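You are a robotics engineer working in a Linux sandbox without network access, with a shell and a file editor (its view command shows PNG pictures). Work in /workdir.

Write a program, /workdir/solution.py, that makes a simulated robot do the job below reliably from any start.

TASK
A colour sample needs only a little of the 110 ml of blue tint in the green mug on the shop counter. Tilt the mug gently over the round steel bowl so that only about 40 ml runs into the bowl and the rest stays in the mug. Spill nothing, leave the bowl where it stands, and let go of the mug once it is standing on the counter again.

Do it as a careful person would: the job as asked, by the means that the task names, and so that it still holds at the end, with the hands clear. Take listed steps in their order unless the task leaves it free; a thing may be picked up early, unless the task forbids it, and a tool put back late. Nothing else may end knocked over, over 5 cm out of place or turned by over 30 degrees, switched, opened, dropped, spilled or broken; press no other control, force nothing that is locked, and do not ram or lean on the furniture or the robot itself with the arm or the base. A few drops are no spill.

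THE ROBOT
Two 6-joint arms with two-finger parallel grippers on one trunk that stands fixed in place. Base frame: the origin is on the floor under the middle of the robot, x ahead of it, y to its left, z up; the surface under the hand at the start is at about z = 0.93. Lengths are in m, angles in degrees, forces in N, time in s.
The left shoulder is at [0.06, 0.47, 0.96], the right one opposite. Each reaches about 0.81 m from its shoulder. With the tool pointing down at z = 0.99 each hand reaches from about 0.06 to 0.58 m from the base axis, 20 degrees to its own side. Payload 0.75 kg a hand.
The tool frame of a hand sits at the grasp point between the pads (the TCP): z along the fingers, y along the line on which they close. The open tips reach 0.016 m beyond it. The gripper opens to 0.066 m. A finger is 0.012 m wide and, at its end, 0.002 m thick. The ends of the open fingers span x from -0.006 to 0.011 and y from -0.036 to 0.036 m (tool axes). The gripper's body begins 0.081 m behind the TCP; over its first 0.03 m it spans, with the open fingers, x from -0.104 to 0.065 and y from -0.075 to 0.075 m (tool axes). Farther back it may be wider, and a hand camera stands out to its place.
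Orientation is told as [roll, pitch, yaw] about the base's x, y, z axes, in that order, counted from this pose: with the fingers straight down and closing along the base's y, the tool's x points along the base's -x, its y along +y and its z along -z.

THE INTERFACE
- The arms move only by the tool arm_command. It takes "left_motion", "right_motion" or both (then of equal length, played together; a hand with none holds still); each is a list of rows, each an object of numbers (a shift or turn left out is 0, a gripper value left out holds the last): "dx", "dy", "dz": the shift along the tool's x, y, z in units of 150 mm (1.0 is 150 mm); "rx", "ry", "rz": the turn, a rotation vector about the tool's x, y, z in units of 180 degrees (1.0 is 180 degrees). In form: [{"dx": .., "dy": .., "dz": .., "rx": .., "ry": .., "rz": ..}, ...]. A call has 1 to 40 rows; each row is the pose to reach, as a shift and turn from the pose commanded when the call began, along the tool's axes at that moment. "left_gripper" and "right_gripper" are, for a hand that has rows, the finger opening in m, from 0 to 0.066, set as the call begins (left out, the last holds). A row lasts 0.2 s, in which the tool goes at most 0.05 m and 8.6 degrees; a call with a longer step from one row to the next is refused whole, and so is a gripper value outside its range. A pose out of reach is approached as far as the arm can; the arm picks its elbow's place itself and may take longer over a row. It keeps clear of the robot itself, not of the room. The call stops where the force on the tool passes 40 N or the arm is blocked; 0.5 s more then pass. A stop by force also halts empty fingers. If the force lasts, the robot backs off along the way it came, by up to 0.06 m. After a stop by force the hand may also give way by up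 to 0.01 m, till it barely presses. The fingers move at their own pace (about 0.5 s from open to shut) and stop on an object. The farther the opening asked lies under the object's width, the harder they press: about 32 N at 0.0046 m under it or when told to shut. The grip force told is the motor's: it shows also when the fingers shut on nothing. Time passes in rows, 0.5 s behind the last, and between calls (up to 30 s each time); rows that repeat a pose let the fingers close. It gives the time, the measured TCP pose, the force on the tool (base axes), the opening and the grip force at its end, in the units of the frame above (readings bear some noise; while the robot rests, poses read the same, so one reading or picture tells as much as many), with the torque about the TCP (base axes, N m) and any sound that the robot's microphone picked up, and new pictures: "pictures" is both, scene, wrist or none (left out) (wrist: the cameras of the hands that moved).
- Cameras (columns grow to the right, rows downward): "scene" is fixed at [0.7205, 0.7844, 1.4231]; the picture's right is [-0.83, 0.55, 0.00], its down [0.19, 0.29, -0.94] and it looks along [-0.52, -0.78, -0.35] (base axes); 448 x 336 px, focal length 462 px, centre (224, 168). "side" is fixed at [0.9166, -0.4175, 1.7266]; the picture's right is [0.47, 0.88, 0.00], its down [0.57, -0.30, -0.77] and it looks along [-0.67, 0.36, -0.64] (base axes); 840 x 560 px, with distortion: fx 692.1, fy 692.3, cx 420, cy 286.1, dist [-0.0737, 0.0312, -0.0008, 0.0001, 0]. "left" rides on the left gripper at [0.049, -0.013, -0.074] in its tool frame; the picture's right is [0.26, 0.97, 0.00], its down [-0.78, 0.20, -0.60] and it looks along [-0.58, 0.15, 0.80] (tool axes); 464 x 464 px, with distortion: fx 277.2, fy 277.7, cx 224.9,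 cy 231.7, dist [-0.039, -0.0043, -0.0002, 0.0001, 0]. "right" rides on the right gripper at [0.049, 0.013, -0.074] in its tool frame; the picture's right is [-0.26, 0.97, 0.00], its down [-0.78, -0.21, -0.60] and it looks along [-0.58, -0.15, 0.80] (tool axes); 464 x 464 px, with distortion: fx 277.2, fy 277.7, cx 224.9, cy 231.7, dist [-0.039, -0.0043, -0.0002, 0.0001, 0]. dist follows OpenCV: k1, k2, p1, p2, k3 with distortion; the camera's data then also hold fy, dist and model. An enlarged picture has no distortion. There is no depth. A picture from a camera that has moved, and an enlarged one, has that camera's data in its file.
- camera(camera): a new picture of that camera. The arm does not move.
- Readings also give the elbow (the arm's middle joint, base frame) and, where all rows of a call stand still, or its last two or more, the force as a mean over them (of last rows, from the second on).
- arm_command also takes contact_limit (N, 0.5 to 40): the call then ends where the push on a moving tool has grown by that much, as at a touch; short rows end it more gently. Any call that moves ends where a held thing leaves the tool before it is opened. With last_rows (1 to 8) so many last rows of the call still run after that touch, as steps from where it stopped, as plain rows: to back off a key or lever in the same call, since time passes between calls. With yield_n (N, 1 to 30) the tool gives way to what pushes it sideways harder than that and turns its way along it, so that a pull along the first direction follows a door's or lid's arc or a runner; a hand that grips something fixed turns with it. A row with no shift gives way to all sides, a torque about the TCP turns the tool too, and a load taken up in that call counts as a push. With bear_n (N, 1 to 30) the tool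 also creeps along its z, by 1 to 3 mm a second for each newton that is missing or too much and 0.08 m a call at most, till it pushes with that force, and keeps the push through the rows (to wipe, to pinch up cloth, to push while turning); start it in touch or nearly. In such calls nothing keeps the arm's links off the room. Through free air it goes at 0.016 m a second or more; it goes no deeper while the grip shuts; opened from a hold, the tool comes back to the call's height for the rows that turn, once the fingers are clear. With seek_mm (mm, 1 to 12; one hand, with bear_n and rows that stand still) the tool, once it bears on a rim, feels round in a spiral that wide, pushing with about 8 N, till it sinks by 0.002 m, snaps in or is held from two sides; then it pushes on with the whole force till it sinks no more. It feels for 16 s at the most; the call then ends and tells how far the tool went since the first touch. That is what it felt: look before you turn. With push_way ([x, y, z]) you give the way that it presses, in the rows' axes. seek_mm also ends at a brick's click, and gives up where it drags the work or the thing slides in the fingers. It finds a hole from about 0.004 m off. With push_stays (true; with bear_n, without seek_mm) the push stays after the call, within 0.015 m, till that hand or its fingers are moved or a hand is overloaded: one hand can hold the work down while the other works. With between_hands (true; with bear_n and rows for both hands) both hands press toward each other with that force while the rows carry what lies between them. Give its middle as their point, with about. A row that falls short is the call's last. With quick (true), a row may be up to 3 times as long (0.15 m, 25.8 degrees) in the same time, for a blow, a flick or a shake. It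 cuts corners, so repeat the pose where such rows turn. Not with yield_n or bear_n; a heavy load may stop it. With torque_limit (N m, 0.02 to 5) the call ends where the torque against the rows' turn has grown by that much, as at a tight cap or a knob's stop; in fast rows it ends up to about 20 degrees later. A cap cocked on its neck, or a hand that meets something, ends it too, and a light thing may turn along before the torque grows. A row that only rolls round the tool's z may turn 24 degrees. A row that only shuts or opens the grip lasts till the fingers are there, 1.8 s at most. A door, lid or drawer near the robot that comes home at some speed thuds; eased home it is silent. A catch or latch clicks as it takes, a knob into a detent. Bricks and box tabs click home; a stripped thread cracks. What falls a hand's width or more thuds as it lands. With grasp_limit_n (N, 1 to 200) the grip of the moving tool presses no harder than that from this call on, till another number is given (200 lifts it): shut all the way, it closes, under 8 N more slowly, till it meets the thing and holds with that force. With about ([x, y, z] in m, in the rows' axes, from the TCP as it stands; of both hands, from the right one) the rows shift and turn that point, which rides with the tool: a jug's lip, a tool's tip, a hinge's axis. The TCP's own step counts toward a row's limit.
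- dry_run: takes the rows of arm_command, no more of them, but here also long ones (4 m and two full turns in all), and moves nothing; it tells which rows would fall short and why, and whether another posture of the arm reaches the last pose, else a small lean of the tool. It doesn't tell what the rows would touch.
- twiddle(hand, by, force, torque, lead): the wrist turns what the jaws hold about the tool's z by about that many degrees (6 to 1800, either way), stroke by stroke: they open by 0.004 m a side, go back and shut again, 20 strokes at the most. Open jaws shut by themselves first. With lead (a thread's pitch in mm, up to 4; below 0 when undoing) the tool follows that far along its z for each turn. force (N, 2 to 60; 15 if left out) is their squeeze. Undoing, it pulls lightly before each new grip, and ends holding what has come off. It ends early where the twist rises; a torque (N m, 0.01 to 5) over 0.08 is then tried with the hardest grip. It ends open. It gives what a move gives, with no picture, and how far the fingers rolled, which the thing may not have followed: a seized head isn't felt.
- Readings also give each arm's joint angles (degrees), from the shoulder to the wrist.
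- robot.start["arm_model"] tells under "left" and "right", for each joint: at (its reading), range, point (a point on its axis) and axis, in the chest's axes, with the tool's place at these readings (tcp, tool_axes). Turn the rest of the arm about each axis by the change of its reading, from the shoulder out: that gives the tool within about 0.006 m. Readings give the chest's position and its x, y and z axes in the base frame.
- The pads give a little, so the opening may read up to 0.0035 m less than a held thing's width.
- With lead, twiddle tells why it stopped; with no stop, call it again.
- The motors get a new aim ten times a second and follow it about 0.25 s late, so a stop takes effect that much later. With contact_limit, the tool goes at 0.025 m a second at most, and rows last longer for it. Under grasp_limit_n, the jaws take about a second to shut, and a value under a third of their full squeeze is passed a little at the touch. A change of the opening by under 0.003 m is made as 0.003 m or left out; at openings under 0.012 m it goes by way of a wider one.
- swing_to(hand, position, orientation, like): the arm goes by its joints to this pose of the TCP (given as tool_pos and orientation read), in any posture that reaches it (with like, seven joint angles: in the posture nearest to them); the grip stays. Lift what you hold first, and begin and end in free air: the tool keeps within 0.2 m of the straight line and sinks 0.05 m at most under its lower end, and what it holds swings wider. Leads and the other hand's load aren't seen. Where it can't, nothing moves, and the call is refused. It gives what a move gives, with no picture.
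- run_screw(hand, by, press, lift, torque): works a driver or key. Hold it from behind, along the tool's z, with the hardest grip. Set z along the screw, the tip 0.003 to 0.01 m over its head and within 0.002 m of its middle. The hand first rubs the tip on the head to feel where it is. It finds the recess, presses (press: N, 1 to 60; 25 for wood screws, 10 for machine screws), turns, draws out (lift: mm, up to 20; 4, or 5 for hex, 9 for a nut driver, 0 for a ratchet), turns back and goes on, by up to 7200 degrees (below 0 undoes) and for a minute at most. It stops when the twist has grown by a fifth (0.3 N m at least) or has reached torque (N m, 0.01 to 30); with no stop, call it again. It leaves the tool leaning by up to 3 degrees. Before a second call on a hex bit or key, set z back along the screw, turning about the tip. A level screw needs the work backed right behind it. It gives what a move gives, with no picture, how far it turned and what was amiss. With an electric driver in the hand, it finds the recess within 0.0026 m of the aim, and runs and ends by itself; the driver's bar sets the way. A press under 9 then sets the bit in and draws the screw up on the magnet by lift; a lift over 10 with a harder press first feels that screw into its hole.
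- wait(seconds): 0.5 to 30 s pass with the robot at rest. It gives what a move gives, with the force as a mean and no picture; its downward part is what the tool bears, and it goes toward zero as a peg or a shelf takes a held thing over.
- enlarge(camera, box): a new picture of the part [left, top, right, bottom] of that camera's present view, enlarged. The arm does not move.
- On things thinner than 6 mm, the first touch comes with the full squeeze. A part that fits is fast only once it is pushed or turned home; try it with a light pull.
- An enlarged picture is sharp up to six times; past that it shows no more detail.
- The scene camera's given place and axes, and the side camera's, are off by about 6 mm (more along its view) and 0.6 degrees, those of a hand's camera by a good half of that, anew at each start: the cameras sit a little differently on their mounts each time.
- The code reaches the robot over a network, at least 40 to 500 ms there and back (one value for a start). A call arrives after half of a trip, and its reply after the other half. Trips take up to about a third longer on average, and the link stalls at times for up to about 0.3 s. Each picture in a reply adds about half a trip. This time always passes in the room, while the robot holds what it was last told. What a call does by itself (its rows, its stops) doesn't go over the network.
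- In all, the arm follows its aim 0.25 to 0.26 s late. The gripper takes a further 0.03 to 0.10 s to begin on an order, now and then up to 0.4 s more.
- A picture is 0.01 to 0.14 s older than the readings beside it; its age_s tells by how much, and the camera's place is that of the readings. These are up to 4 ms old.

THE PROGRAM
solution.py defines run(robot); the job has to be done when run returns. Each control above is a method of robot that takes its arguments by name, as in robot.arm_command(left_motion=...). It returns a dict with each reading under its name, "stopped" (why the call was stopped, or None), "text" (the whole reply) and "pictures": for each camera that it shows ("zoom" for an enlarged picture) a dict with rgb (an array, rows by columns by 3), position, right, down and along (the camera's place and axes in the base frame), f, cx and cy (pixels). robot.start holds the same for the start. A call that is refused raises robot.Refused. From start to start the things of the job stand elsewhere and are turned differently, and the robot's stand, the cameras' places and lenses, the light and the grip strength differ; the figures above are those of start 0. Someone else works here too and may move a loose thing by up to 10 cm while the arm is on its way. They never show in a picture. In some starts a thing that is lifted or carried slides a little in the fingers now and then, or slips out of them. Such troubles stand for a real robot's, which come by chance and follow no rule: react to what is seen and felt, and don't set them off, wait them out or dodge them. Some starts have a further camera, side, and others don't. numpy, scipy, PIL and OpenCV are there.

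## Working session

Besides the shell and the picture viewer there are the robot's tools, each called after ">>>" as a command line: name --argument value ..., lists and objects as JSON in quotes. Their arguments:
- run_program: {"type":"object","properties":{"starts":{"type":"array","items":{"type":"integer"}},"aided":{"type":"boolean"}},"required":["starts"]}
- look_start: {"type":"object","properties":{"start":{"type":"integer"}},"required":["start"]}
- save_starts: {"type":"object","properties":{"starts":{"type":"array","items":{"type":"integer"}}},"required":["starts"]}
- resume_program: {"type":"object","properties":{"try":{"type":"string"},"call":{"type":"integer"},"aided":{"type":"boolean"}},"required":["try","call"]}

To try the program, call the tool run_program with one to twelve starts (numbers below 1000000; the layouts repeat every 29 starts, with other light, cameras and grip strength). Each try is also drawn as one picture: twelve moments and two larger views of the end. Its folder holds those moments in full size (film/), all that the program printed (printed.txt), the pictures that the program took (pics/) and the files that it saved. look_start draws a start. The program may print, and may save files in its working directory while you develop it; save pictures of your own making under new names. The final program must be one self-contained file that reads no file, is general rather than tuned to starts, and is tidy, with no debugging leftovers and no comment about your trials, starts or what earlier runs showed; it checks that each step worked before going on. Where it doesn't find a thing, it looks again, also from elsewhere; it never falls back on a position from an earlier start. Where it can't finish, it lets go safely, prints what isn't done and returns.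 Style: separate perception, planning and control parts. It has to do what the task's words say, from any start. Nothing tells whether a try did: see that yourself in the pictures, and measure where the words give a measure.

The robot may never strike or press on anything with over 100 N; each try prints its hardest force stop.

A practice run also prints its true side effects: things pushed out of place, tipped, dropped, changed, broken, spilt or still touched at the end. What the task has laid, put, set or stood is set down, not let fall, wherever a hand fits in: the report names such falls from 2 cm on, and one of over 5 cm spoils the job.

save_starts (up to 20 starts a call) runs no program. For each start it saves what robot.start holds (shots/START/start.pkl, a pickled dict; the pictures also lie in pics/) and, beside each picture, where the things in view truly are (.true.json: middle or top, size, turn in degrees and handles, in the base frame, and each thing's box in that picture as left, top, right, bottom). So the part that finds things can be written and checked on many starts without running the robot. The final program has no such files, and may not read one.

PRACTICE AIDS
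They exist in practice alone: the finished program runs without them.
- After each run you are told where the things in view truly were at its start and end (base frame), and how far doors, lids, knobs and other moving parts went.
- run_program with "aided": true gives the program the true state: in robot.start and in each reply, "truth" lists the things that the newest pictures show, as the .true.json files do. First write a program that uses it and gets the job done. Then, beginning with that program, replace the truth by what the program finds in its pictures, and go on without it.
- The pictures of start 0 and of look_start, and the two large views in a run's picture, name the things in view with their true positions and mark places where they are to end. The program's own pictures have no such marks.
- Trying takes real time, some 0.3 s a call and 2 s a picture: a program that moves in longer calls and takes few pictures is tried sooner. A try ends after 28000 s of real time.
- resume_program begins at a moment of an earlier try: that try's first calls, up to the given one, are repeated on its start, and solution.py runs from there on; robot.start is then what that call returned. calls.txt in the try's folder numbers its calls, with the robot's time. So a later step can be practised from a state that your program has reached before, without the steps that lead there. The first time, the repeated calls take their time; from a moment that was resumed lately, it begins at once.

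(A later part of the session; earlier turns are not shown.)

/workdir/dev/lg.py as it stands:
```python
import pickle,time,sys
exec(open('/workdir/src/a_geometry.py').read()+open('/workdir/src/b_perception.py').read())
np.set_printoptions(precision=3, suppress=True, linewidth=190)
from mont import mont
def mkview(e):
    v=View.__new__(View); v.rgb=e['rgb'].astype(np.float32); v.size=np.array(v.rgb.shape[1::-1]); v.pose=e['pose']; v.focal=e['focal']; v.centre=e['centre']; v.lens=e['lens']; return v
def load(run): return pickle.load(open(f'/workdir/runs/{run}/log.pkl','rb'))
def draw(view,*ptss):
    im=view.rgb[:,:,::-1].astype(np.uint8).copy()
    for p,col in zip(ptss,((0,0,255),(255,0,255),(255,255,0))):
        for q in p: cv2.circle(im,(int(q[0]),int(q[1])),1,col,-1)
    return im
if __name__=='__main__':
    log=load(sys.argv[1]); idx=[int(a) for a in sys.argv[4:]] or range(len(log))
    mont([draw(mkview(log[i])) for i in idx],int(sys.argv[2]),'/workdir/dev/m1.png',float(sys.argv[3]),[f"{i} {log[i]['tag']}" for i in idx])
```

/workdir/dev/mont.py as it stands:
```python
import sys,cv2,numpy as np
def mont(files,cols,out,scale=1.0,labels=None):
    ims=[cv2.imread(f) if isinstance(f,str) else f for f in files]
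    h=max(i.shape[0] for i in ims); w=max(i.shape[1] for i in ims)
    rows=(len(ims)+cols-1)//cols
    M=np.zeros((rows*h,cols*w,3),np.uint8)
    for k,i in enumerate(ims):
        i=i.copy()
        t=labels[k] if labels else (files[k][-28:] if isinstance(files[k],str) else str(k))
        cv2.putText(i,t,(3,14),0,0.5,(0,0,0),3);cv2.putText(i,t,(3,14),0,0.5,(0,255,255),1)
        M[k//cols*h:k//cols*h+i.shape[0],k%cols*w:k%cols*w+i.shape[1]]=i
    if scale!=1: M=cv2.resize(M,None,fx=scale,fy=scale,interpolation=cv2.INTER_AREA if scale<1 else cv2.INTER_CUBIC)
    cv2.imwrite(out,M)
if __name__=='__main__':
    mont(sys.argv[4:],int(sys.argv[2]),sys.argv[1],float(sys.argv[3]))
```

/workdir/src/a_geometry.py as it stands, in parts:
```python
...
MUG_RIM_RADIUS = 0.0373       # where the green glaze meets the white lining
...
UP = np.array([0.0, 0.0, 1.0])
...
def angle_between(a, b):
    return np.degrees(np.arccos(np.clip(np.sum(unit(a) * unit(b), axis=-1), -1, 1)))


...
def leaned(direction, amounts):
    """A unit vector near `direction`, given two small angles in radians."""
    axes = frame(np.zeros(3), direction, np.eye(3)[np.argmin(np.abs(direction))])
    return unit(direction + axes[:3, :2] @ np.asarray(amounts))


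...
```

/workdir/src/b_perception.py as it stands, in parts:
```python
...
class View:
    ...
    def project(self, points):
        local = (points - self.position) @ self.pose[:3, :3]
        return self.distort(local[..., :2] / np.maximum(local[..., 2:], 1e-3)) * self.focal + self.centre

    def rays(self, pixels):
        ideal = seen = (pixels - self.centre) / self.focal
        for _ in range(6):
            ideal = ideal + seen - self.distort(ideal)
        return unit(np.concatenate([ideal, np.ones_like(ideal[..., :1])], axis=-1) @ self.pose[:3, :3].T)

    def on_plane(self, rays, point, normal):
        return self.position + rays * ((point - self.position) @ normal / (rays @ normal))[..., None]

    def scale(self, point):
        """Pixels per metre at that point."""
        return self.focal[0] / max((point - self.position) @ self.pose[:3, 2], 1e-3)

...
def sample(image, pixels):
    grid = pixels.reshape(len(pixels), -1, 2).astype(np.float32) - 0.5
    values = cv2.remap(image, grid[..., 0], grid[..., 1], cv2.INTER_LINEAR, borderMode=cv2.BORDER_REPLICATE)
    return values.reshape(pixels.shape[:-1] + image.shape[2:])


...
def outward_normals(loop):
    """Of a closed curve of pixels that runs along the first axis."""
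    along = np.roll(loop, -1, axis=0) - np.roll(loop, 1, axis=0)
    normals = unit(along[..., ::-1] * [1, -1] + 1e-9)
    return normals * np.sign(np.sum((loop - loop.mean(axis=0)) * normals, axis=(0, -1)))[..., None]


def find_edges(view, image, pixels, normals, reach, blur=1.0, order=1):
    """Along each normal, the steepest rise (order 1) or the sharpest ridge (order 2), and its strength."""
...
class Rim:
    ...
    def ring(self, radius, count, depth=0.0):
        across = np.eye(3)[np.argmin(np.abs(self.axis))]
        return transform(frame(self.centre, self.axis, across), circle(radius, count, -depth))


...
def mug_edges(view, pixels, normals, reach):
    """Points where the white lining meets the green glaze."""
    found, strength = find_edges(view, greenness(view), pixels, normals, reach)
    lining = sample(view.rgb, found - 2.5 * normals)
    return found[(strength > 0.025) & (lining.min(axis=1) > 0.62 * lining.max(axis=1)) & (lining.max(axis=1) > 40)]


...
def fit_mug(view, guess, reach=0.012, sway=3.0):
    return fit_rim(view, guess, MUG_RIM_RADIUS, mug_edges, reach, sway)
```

View /workdir/dev/m1.png

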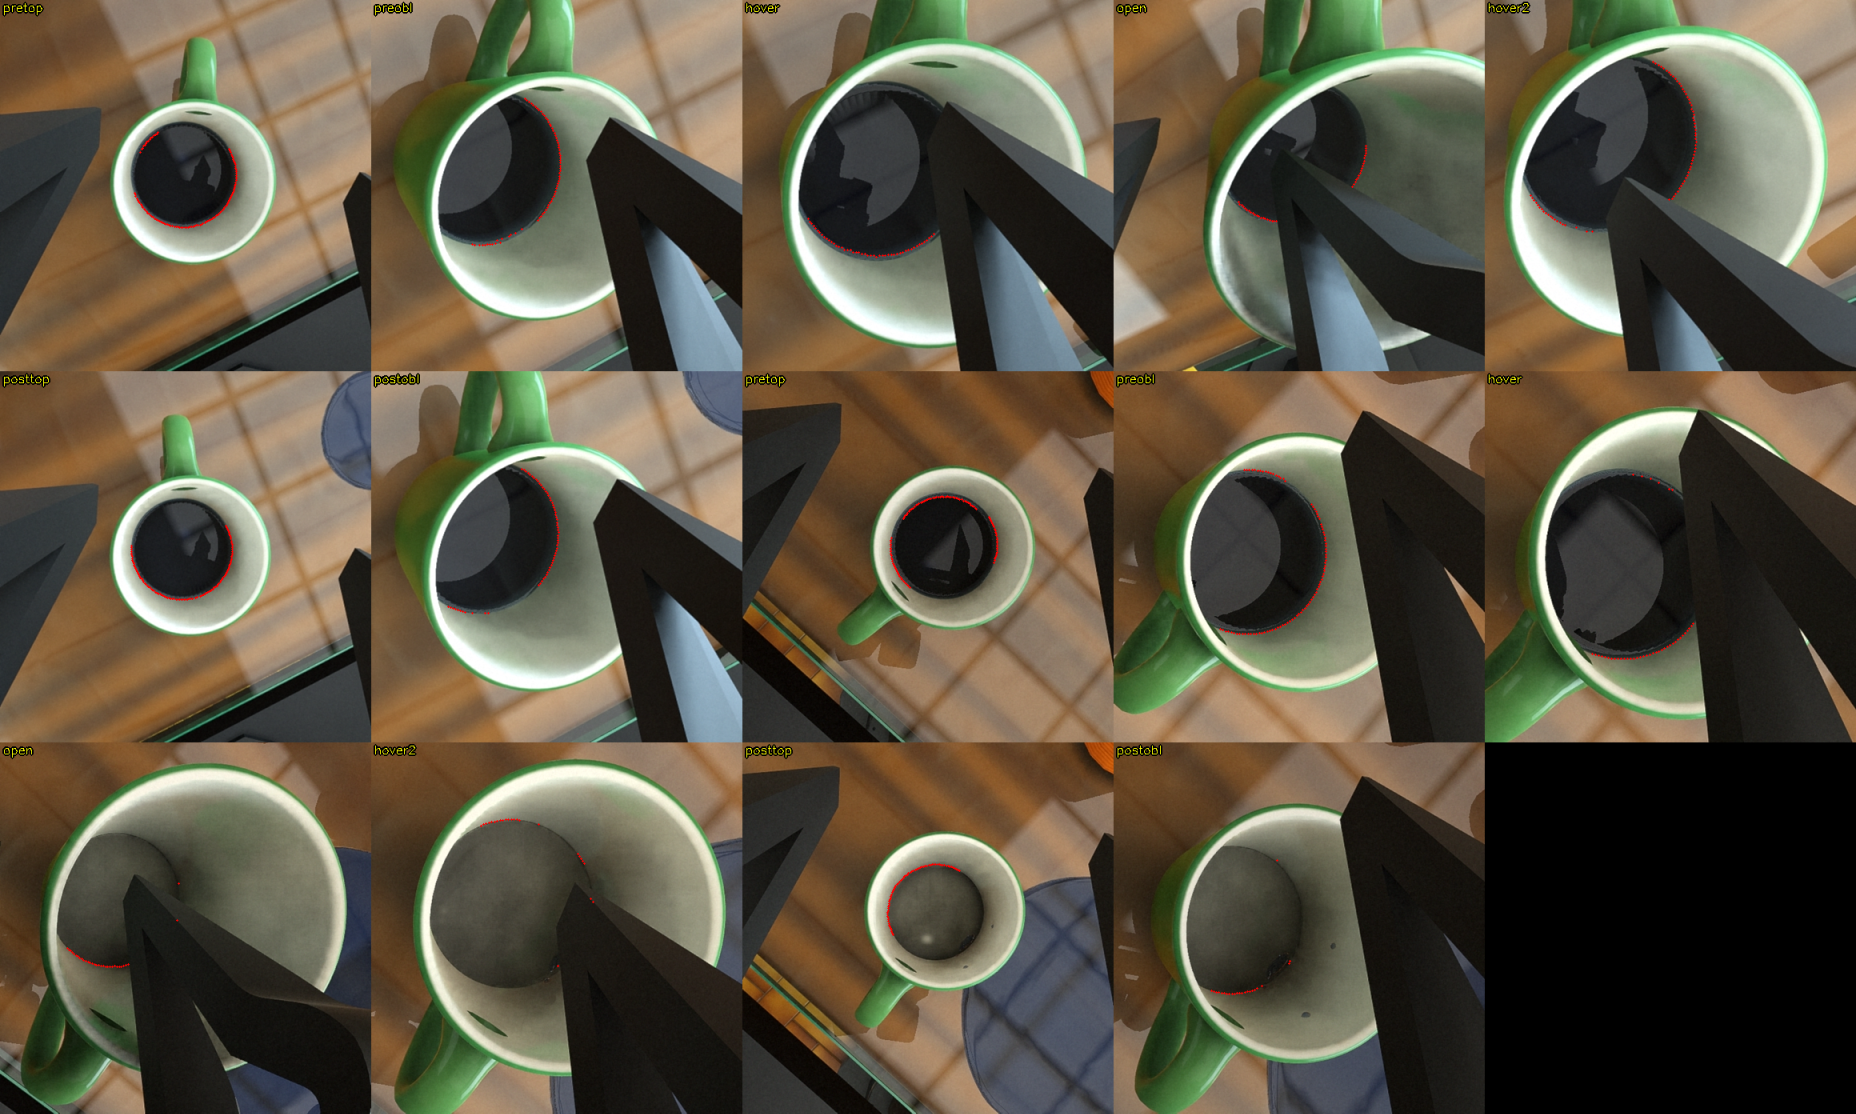

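```bash
cd /workdir/dev; cat > cal3.py <<'E'
from lg import *
def tint_pts(v,rim,r,d,reach):
    pix=v.project(rim.ring(r,180,d)); n=outward_normals(pix)
    lin=v.rgb[...,:2].mean(2)
    f,s=find_edges(v,lin,pix,n,reach)
    P=v.on_plane(v.rays(f),rim.centre,rim.axis); inside=np.linalg.norm(P-rim.centre,axis=1)<0.033
    dark=sample(lin,f-3*n); light=sample(lin,f+3*n)
    return f[inside&(s>2.5)&(dark<.8*light)]
def joint(v,rim,d,r=0.0328,free=True):
    x=np.r_[0,0,0,0,0,d,r]; g=rim
    for reach in (12,8,4,2.5):
        rim=Rim(g.centre+x[:3],leaned(g.axis,x[3:5]))
        p=tint_pts(v,rim,x[6],x[5],reach); rays=v.rays(p)
        pix=v.project(rim.ring(MUG_RIM_RADIUS,200)); q=mug_edges(v,pix,outward_normals(pix),max(reach/2,2.5)); rq=v.rays(q)
        def res(x):
            C=g.centre+x[:3]; a=leaned(g.axis,x[3:5]); c=C-x[5]*a
            return np.r_[(np.linalg.norm(v.on_plane(rays,c,a)-c,axis=1)-x[6])*v.scale(c),(np.linalg.norm(v.on_plane(rq,C,a)-C,axis=1)-MUG_RIM_RADIUS)*v.scale(C),(x[6]-r)*(1e1 if free and reach<5 else 1e5)]
        R=least_squares(res,x,loss='cauchy',f_scale=max(reach/8,.4),x_scale=[.001]*3+[.02]*2+[.001]*2); x=R.x
    return Rim(g.centre+x[:3],leaned(g.axis,x[3:5])),x[5],x[6],p,q,np.median(np.abs(R.fun[:len(p)]))*1.48,np.median(np.abs(R.fun[len(p):]))*1.48
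if __name__=='__main__':
  ims=[];lab=[]
  for run in ['008_start6','009_start6','009_start5','009_start14','009_start15','009_start10']:
    log=load(run)
    for e in log:
        if e['tag'] not in('pretop','preobl','hover','hover2','posttop','postobl','open','down') : continue
        v=mkview(e); rim=fit_mug(v,Rim(*e['rim']),0.003,0.3 if 'top' in e['tag'] else 3)
        d=.062 if e['tag'] in('pretop','preobl','hover','down') else {'008_start6':.065,'009_start6':.074,'009_start5':.066,'009_start14':.088}[run]
        r2,d2,r,p,q,s1,s2=joint(v,rim,d)
        d3=joint(v,r2,d2,.0335,False)[1]
        print(run,e['tag'].ljust(8),'view %.0f dist %.0f tilt %.1f->%.1f n %d %d r %.2f d %.2f  d(33.5) %.2f rms %.2f %.2f'%(angle_between(v.position-r2.centre,r2.axis),np.linalg.norm(v.position-r2.centre)*1e3,angle_between(rim.axis,UP),angle_between(r2.axis,UP),len(p),len(q),r*1e3,d2*1e3,d3*1e3,s1,s2))
        if run in('009_start14','009_start5') and e['tag']!='down': ims.append(draw(v,p,q)); lab.append(e['tag'])
  mont(ims,5,'m1.png',.8,lab)
E
python3 cal3.py
```

```text
008_start6 pretop   view 2 dist 183 tilt 0.6->4.5 n 180 200 r 96.83 d 516.08  d(33.5) 366.80 rms 0.12 0.37
008_start6 preobl   view 24 dist 168 tilt 2.3->1.0 n 76 126 r 33.71 d 59.40  d(33.5) 58.21 rms 0.14 0.19
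008_start6 hover    view 22 dist 136 tilt 2.2->1.8 n 57 129 r 34.52 d 64.36  d(33.5) 59.51 rms 0.15 0.26
008_start6 down     view 35 dist 88 tilt 1.6->1.7 n 49 132 r 32.75 d 59.47  d(33.5) 61.08 rms 0.34 0.22
008_start6 down     view 35 dist 87 tilt 1.8->1.8 n 47 132 r 32.82 d 59.63  d(33.5) 61.72 rms 0.21 0.21
008_start6 down     view 35 dist 85 tilt 4.6->4.4 n 59 120 r 33.30 d 62.25  d(33.5) 62.87 rms 0.52 0.17
008_start6 open     view 35 dist 101 tilt 2.0->1.5 n 44 109 r 33.83 d 63.47  d(33.5) 62.45 rms 0.16 0.26
008_start6 hover2   view 24 dist 147 tilt 2.6->1.6 n 63 137 r 34.00 d 65.18  d(33.5) 62.78 rms 0.17 0.35
008_start6 posttop  view 5 dist 189 tilt 0.7->1.7 n 180 200 r 35.79 d 79.59  d(33.5) 62.48 rms 0.10 0.47
008_start6 postobl  view 24 dist 170 tilt 2.3->1.0 n 92 125 r 33.18 d 59.84  d(33.5) 61.66 rms 0.23 0.26
009_start6 pretop   view 3 dist 185 tilt 0.6->3.0 n 180 200 r 43.29 d 130.11  d(33.5) 58.96 rms 0.11 0.47
009_start6 preobl   view 22 dist 171 tilt 2.2->1.1 n 101 137 r 33.74 d 59.73  d(33.5) 58.37 rms 0.17 0.23
009_start6 hover    view 19 dist 140 tilt 2.5->2.0 n 68 130 r 34.83 d 66.53  d(33.5) 66.32 rms 0.28 0.34
009_start6 down     view 30 dist 90 tilt 1.8->1.8 n 63 140 r 33.08 d 60.50  d(33.5) 59.13 rms 0.33 0.20
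009_start6 down     view 34 dist 87 tilt 1.7->1.7 n 52 134 r 33.00 d 60.20  d(33.5) 61.73 rms 0.31 0.22
009_start6 open     view 37 dist 92 tilt 2.1->1.9 n 65 147 r 31.66 d 68.28  d(33.5) 72.36 rms 0.32 0.28
009_start6 hover2   view 25 dist 135 tilt 2.5->2.3 n 84 162 r 31.70 d 68.37  d(33.5) 75.49 rms 0.57 0.37
009_start6 posttop  view 2 dist 195 tilt 0.5->2.9 n 180 200 r 50.01 d 205.09  d(33.5) 207.12 rms 0.09 0.49
009_start6 postobl  view 22 dist 173 tilt 2.1->0.9 n 87 134 r 33.15 d 69.90  d(33.5) 72.08 rms 0.15 0.24
009_start5 pretop   view 11 dist 174 tilt 0.5->5.9 n 179 200 r 30.97 d 47.67  d(33.5) 65.75 rms 0.17 0.30
009_start5 preobl   view 29 dist 163 tilt 4.8->4.8 n 91 155 r 32.83 d 61.42  d(33.5) 63.92 rms 0.17 0.23
009_start5 hover    view 22 dist 129 tilt 4.9->4.7 n 75 153 r 32.10 d 63.02  d(33.5) 65.84 rms 0.28 0.27
009_start5 down     view 36 dist 84 tilt 4.6->4.6 n 55 142 r 32.23 d 63.47  d(33.5) 66.81 rms 0.27 0.25
009_start5 down     view 37 dist 78 tilt 4.7->4.5 n 69 124 r 32.22 d 63.59  d(33.5) 66.88 rms 0.26 0.34
009_start5 open     view 42 dist 76 tilt 4.9->4.1 n 63 99 r 31.50 d 65.39  d(33.5) 72.89 rms 0.40 0.43
009_start5 hover2   view 26 dist 122 tilt 4.3->4.1 n 83 159 r 32.58 d 65.41  d(33.5) 65.48 rms 0.16 0.41
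009_start5 posttop  view 11 dist 179 tilt 0.4->6.7 n 178 200 r 30.02 d 44.65  d(33.5) 44.71 rms 0.16 0.12
009_start5 postobl  view 27 dist 166 tilt 4.9->4.9 n 86 152 r 32.68 d 64.90  d(33.5) 64.95 rms 0.25 0.15
009_start14 pretop   view 2 dist 182 tilt 0.7->4.9 n 180 200 r 136.45 d 812.33  d(33.5) 317.89 rms 0.17 0.28
009_start14 preobl   view 21 dist 168 tilt 2.7->2.6 n 100 131 r 34.35 d 67.12  d(33.5) 61.94 rms 0.17 0.15
009_start14 hover    view 20 dist 142 tilt 1.9->1.7 n 68 131 r 33.17 d 66.05  d(33.5) 67.67 rms 0.36 0.17
009_start14 down     view 32 dist 86 tilt 1.3->1.4 n 39 148 r 32.85 d 56.33  d(33.5) 57.56 rms 1.20 0.20
009_start14 down     view 32 dist 84 tilt 3.3->3.2 n 46 153 r 33.95 d 65.69  d(33.5) 65.12 rms 1.46 0.24
009_start14 down     view 33 dist 83 tilt 4.9->4.8 n 53 155 r 34.87 d 69.31  d(33.5) 65.41 rms 1.90 0.19
009_start14 open     view 30 dist 85 tilt 3.0->2.5 n 68 154 r 33.75 d 87.88  d(33.5) 86.80 rms 0.21 0.22
009_start14 hover2   view 16 dist 135 tilt 4.1->3.0 n 91 160 r 34.86 d 96.39  d(33.5) 87.96 rms 0.15 0.32
009_start14 posttop  view 2 dist 192 tilt 0.7->4.7 n 180 200 r 124.12 d 844.34  d(33.5) 975.89 rms 0.13 0.31
009_start14 postobl  view 21 dist 169 tilt 3.2->2.6 n 92 132 r 34.10 d 91.26  d(33.5) 87.12 rms 0.36 0.19
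009_start15 pretop   view 8 dist 178 tilt 0.6->1.8 n 180 200 r 28.77 d 25.68  d(33.5) 59.15 rms 0.29 0.18
009_start15 preobl   view 18 dist 160 tilt 2.7->3.8 n 121 126 r 32.52 d 61.69  d(33.5) 59.30 rms 1.06 0.41
009_start15 hover    view 19 dist 142 tilt 2.9->2.9 n 59 146 r 32.03 d 56.57  d(33.5) 59.35 rms 0.85 0.18
009_start15 down     view 30 dist 83 tilt 2.7->3.0 n 59 140 r 32.75 d 60.02  d(33.5) 58.93 rms 0.24 0.42
009_start15 down     view 34 dist 81 tilt 2.6->2.5 n 54 162 r 33.39 d 63.87  d(33.5) 62.30 rms 1.29 0.20
009_start15 down     view 34 dist 81 tilt 2.6->2.8 n 58 134 r 32.71 d 59.72  d(33.5) 62.36 rms 0.21 0.44
009_start10 pretop   view 3 dist 190 tilt 0.6->2.8 n 180 200 r 38.52 d 93.97  d(33.5) 57.07 rms 0.12 0.42
009_start10 preobl   view 22 dist 153 tilt 1.6->2.3 n 64 149 r 34.45 d 62.73  d(33.5) 56.98 rms 0.22 0.39
009_start10 hover    view 21 dist 121 tilt 2.0->2.4 n 57 143 r 34.67 d 63.18  d(33.5) 57.70 rms 0.19 0.37
009_start10 down     view 34 dist 82 tilt 1.6->1.6 n 45 131 r 32.97 d 57.77  d(33.5) 59.41 rms 0.29 0.18
009_start10 down     view 36 dist 80 tilt 2.1->1.9 n 47 126 r 32.82 d 57.27  d(33.5) 58.94 rms 0.34 0.21
```

```bash
cd /workdir/dev; cat > v1.py <<'E'
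from lg import *
a=load('009_start14'); b=load('009_start6')
def get(log,tag): return [e for e in log if e['tag']==tag][-1]
mont([draw(mkview(e)) for e in (get(a,'hover2'),get(a,'open'),get(b,'preobl'),get(b,'th75'))],2,'m1.png',2)
E
python3 v1.py
```

```text
(no output)
```

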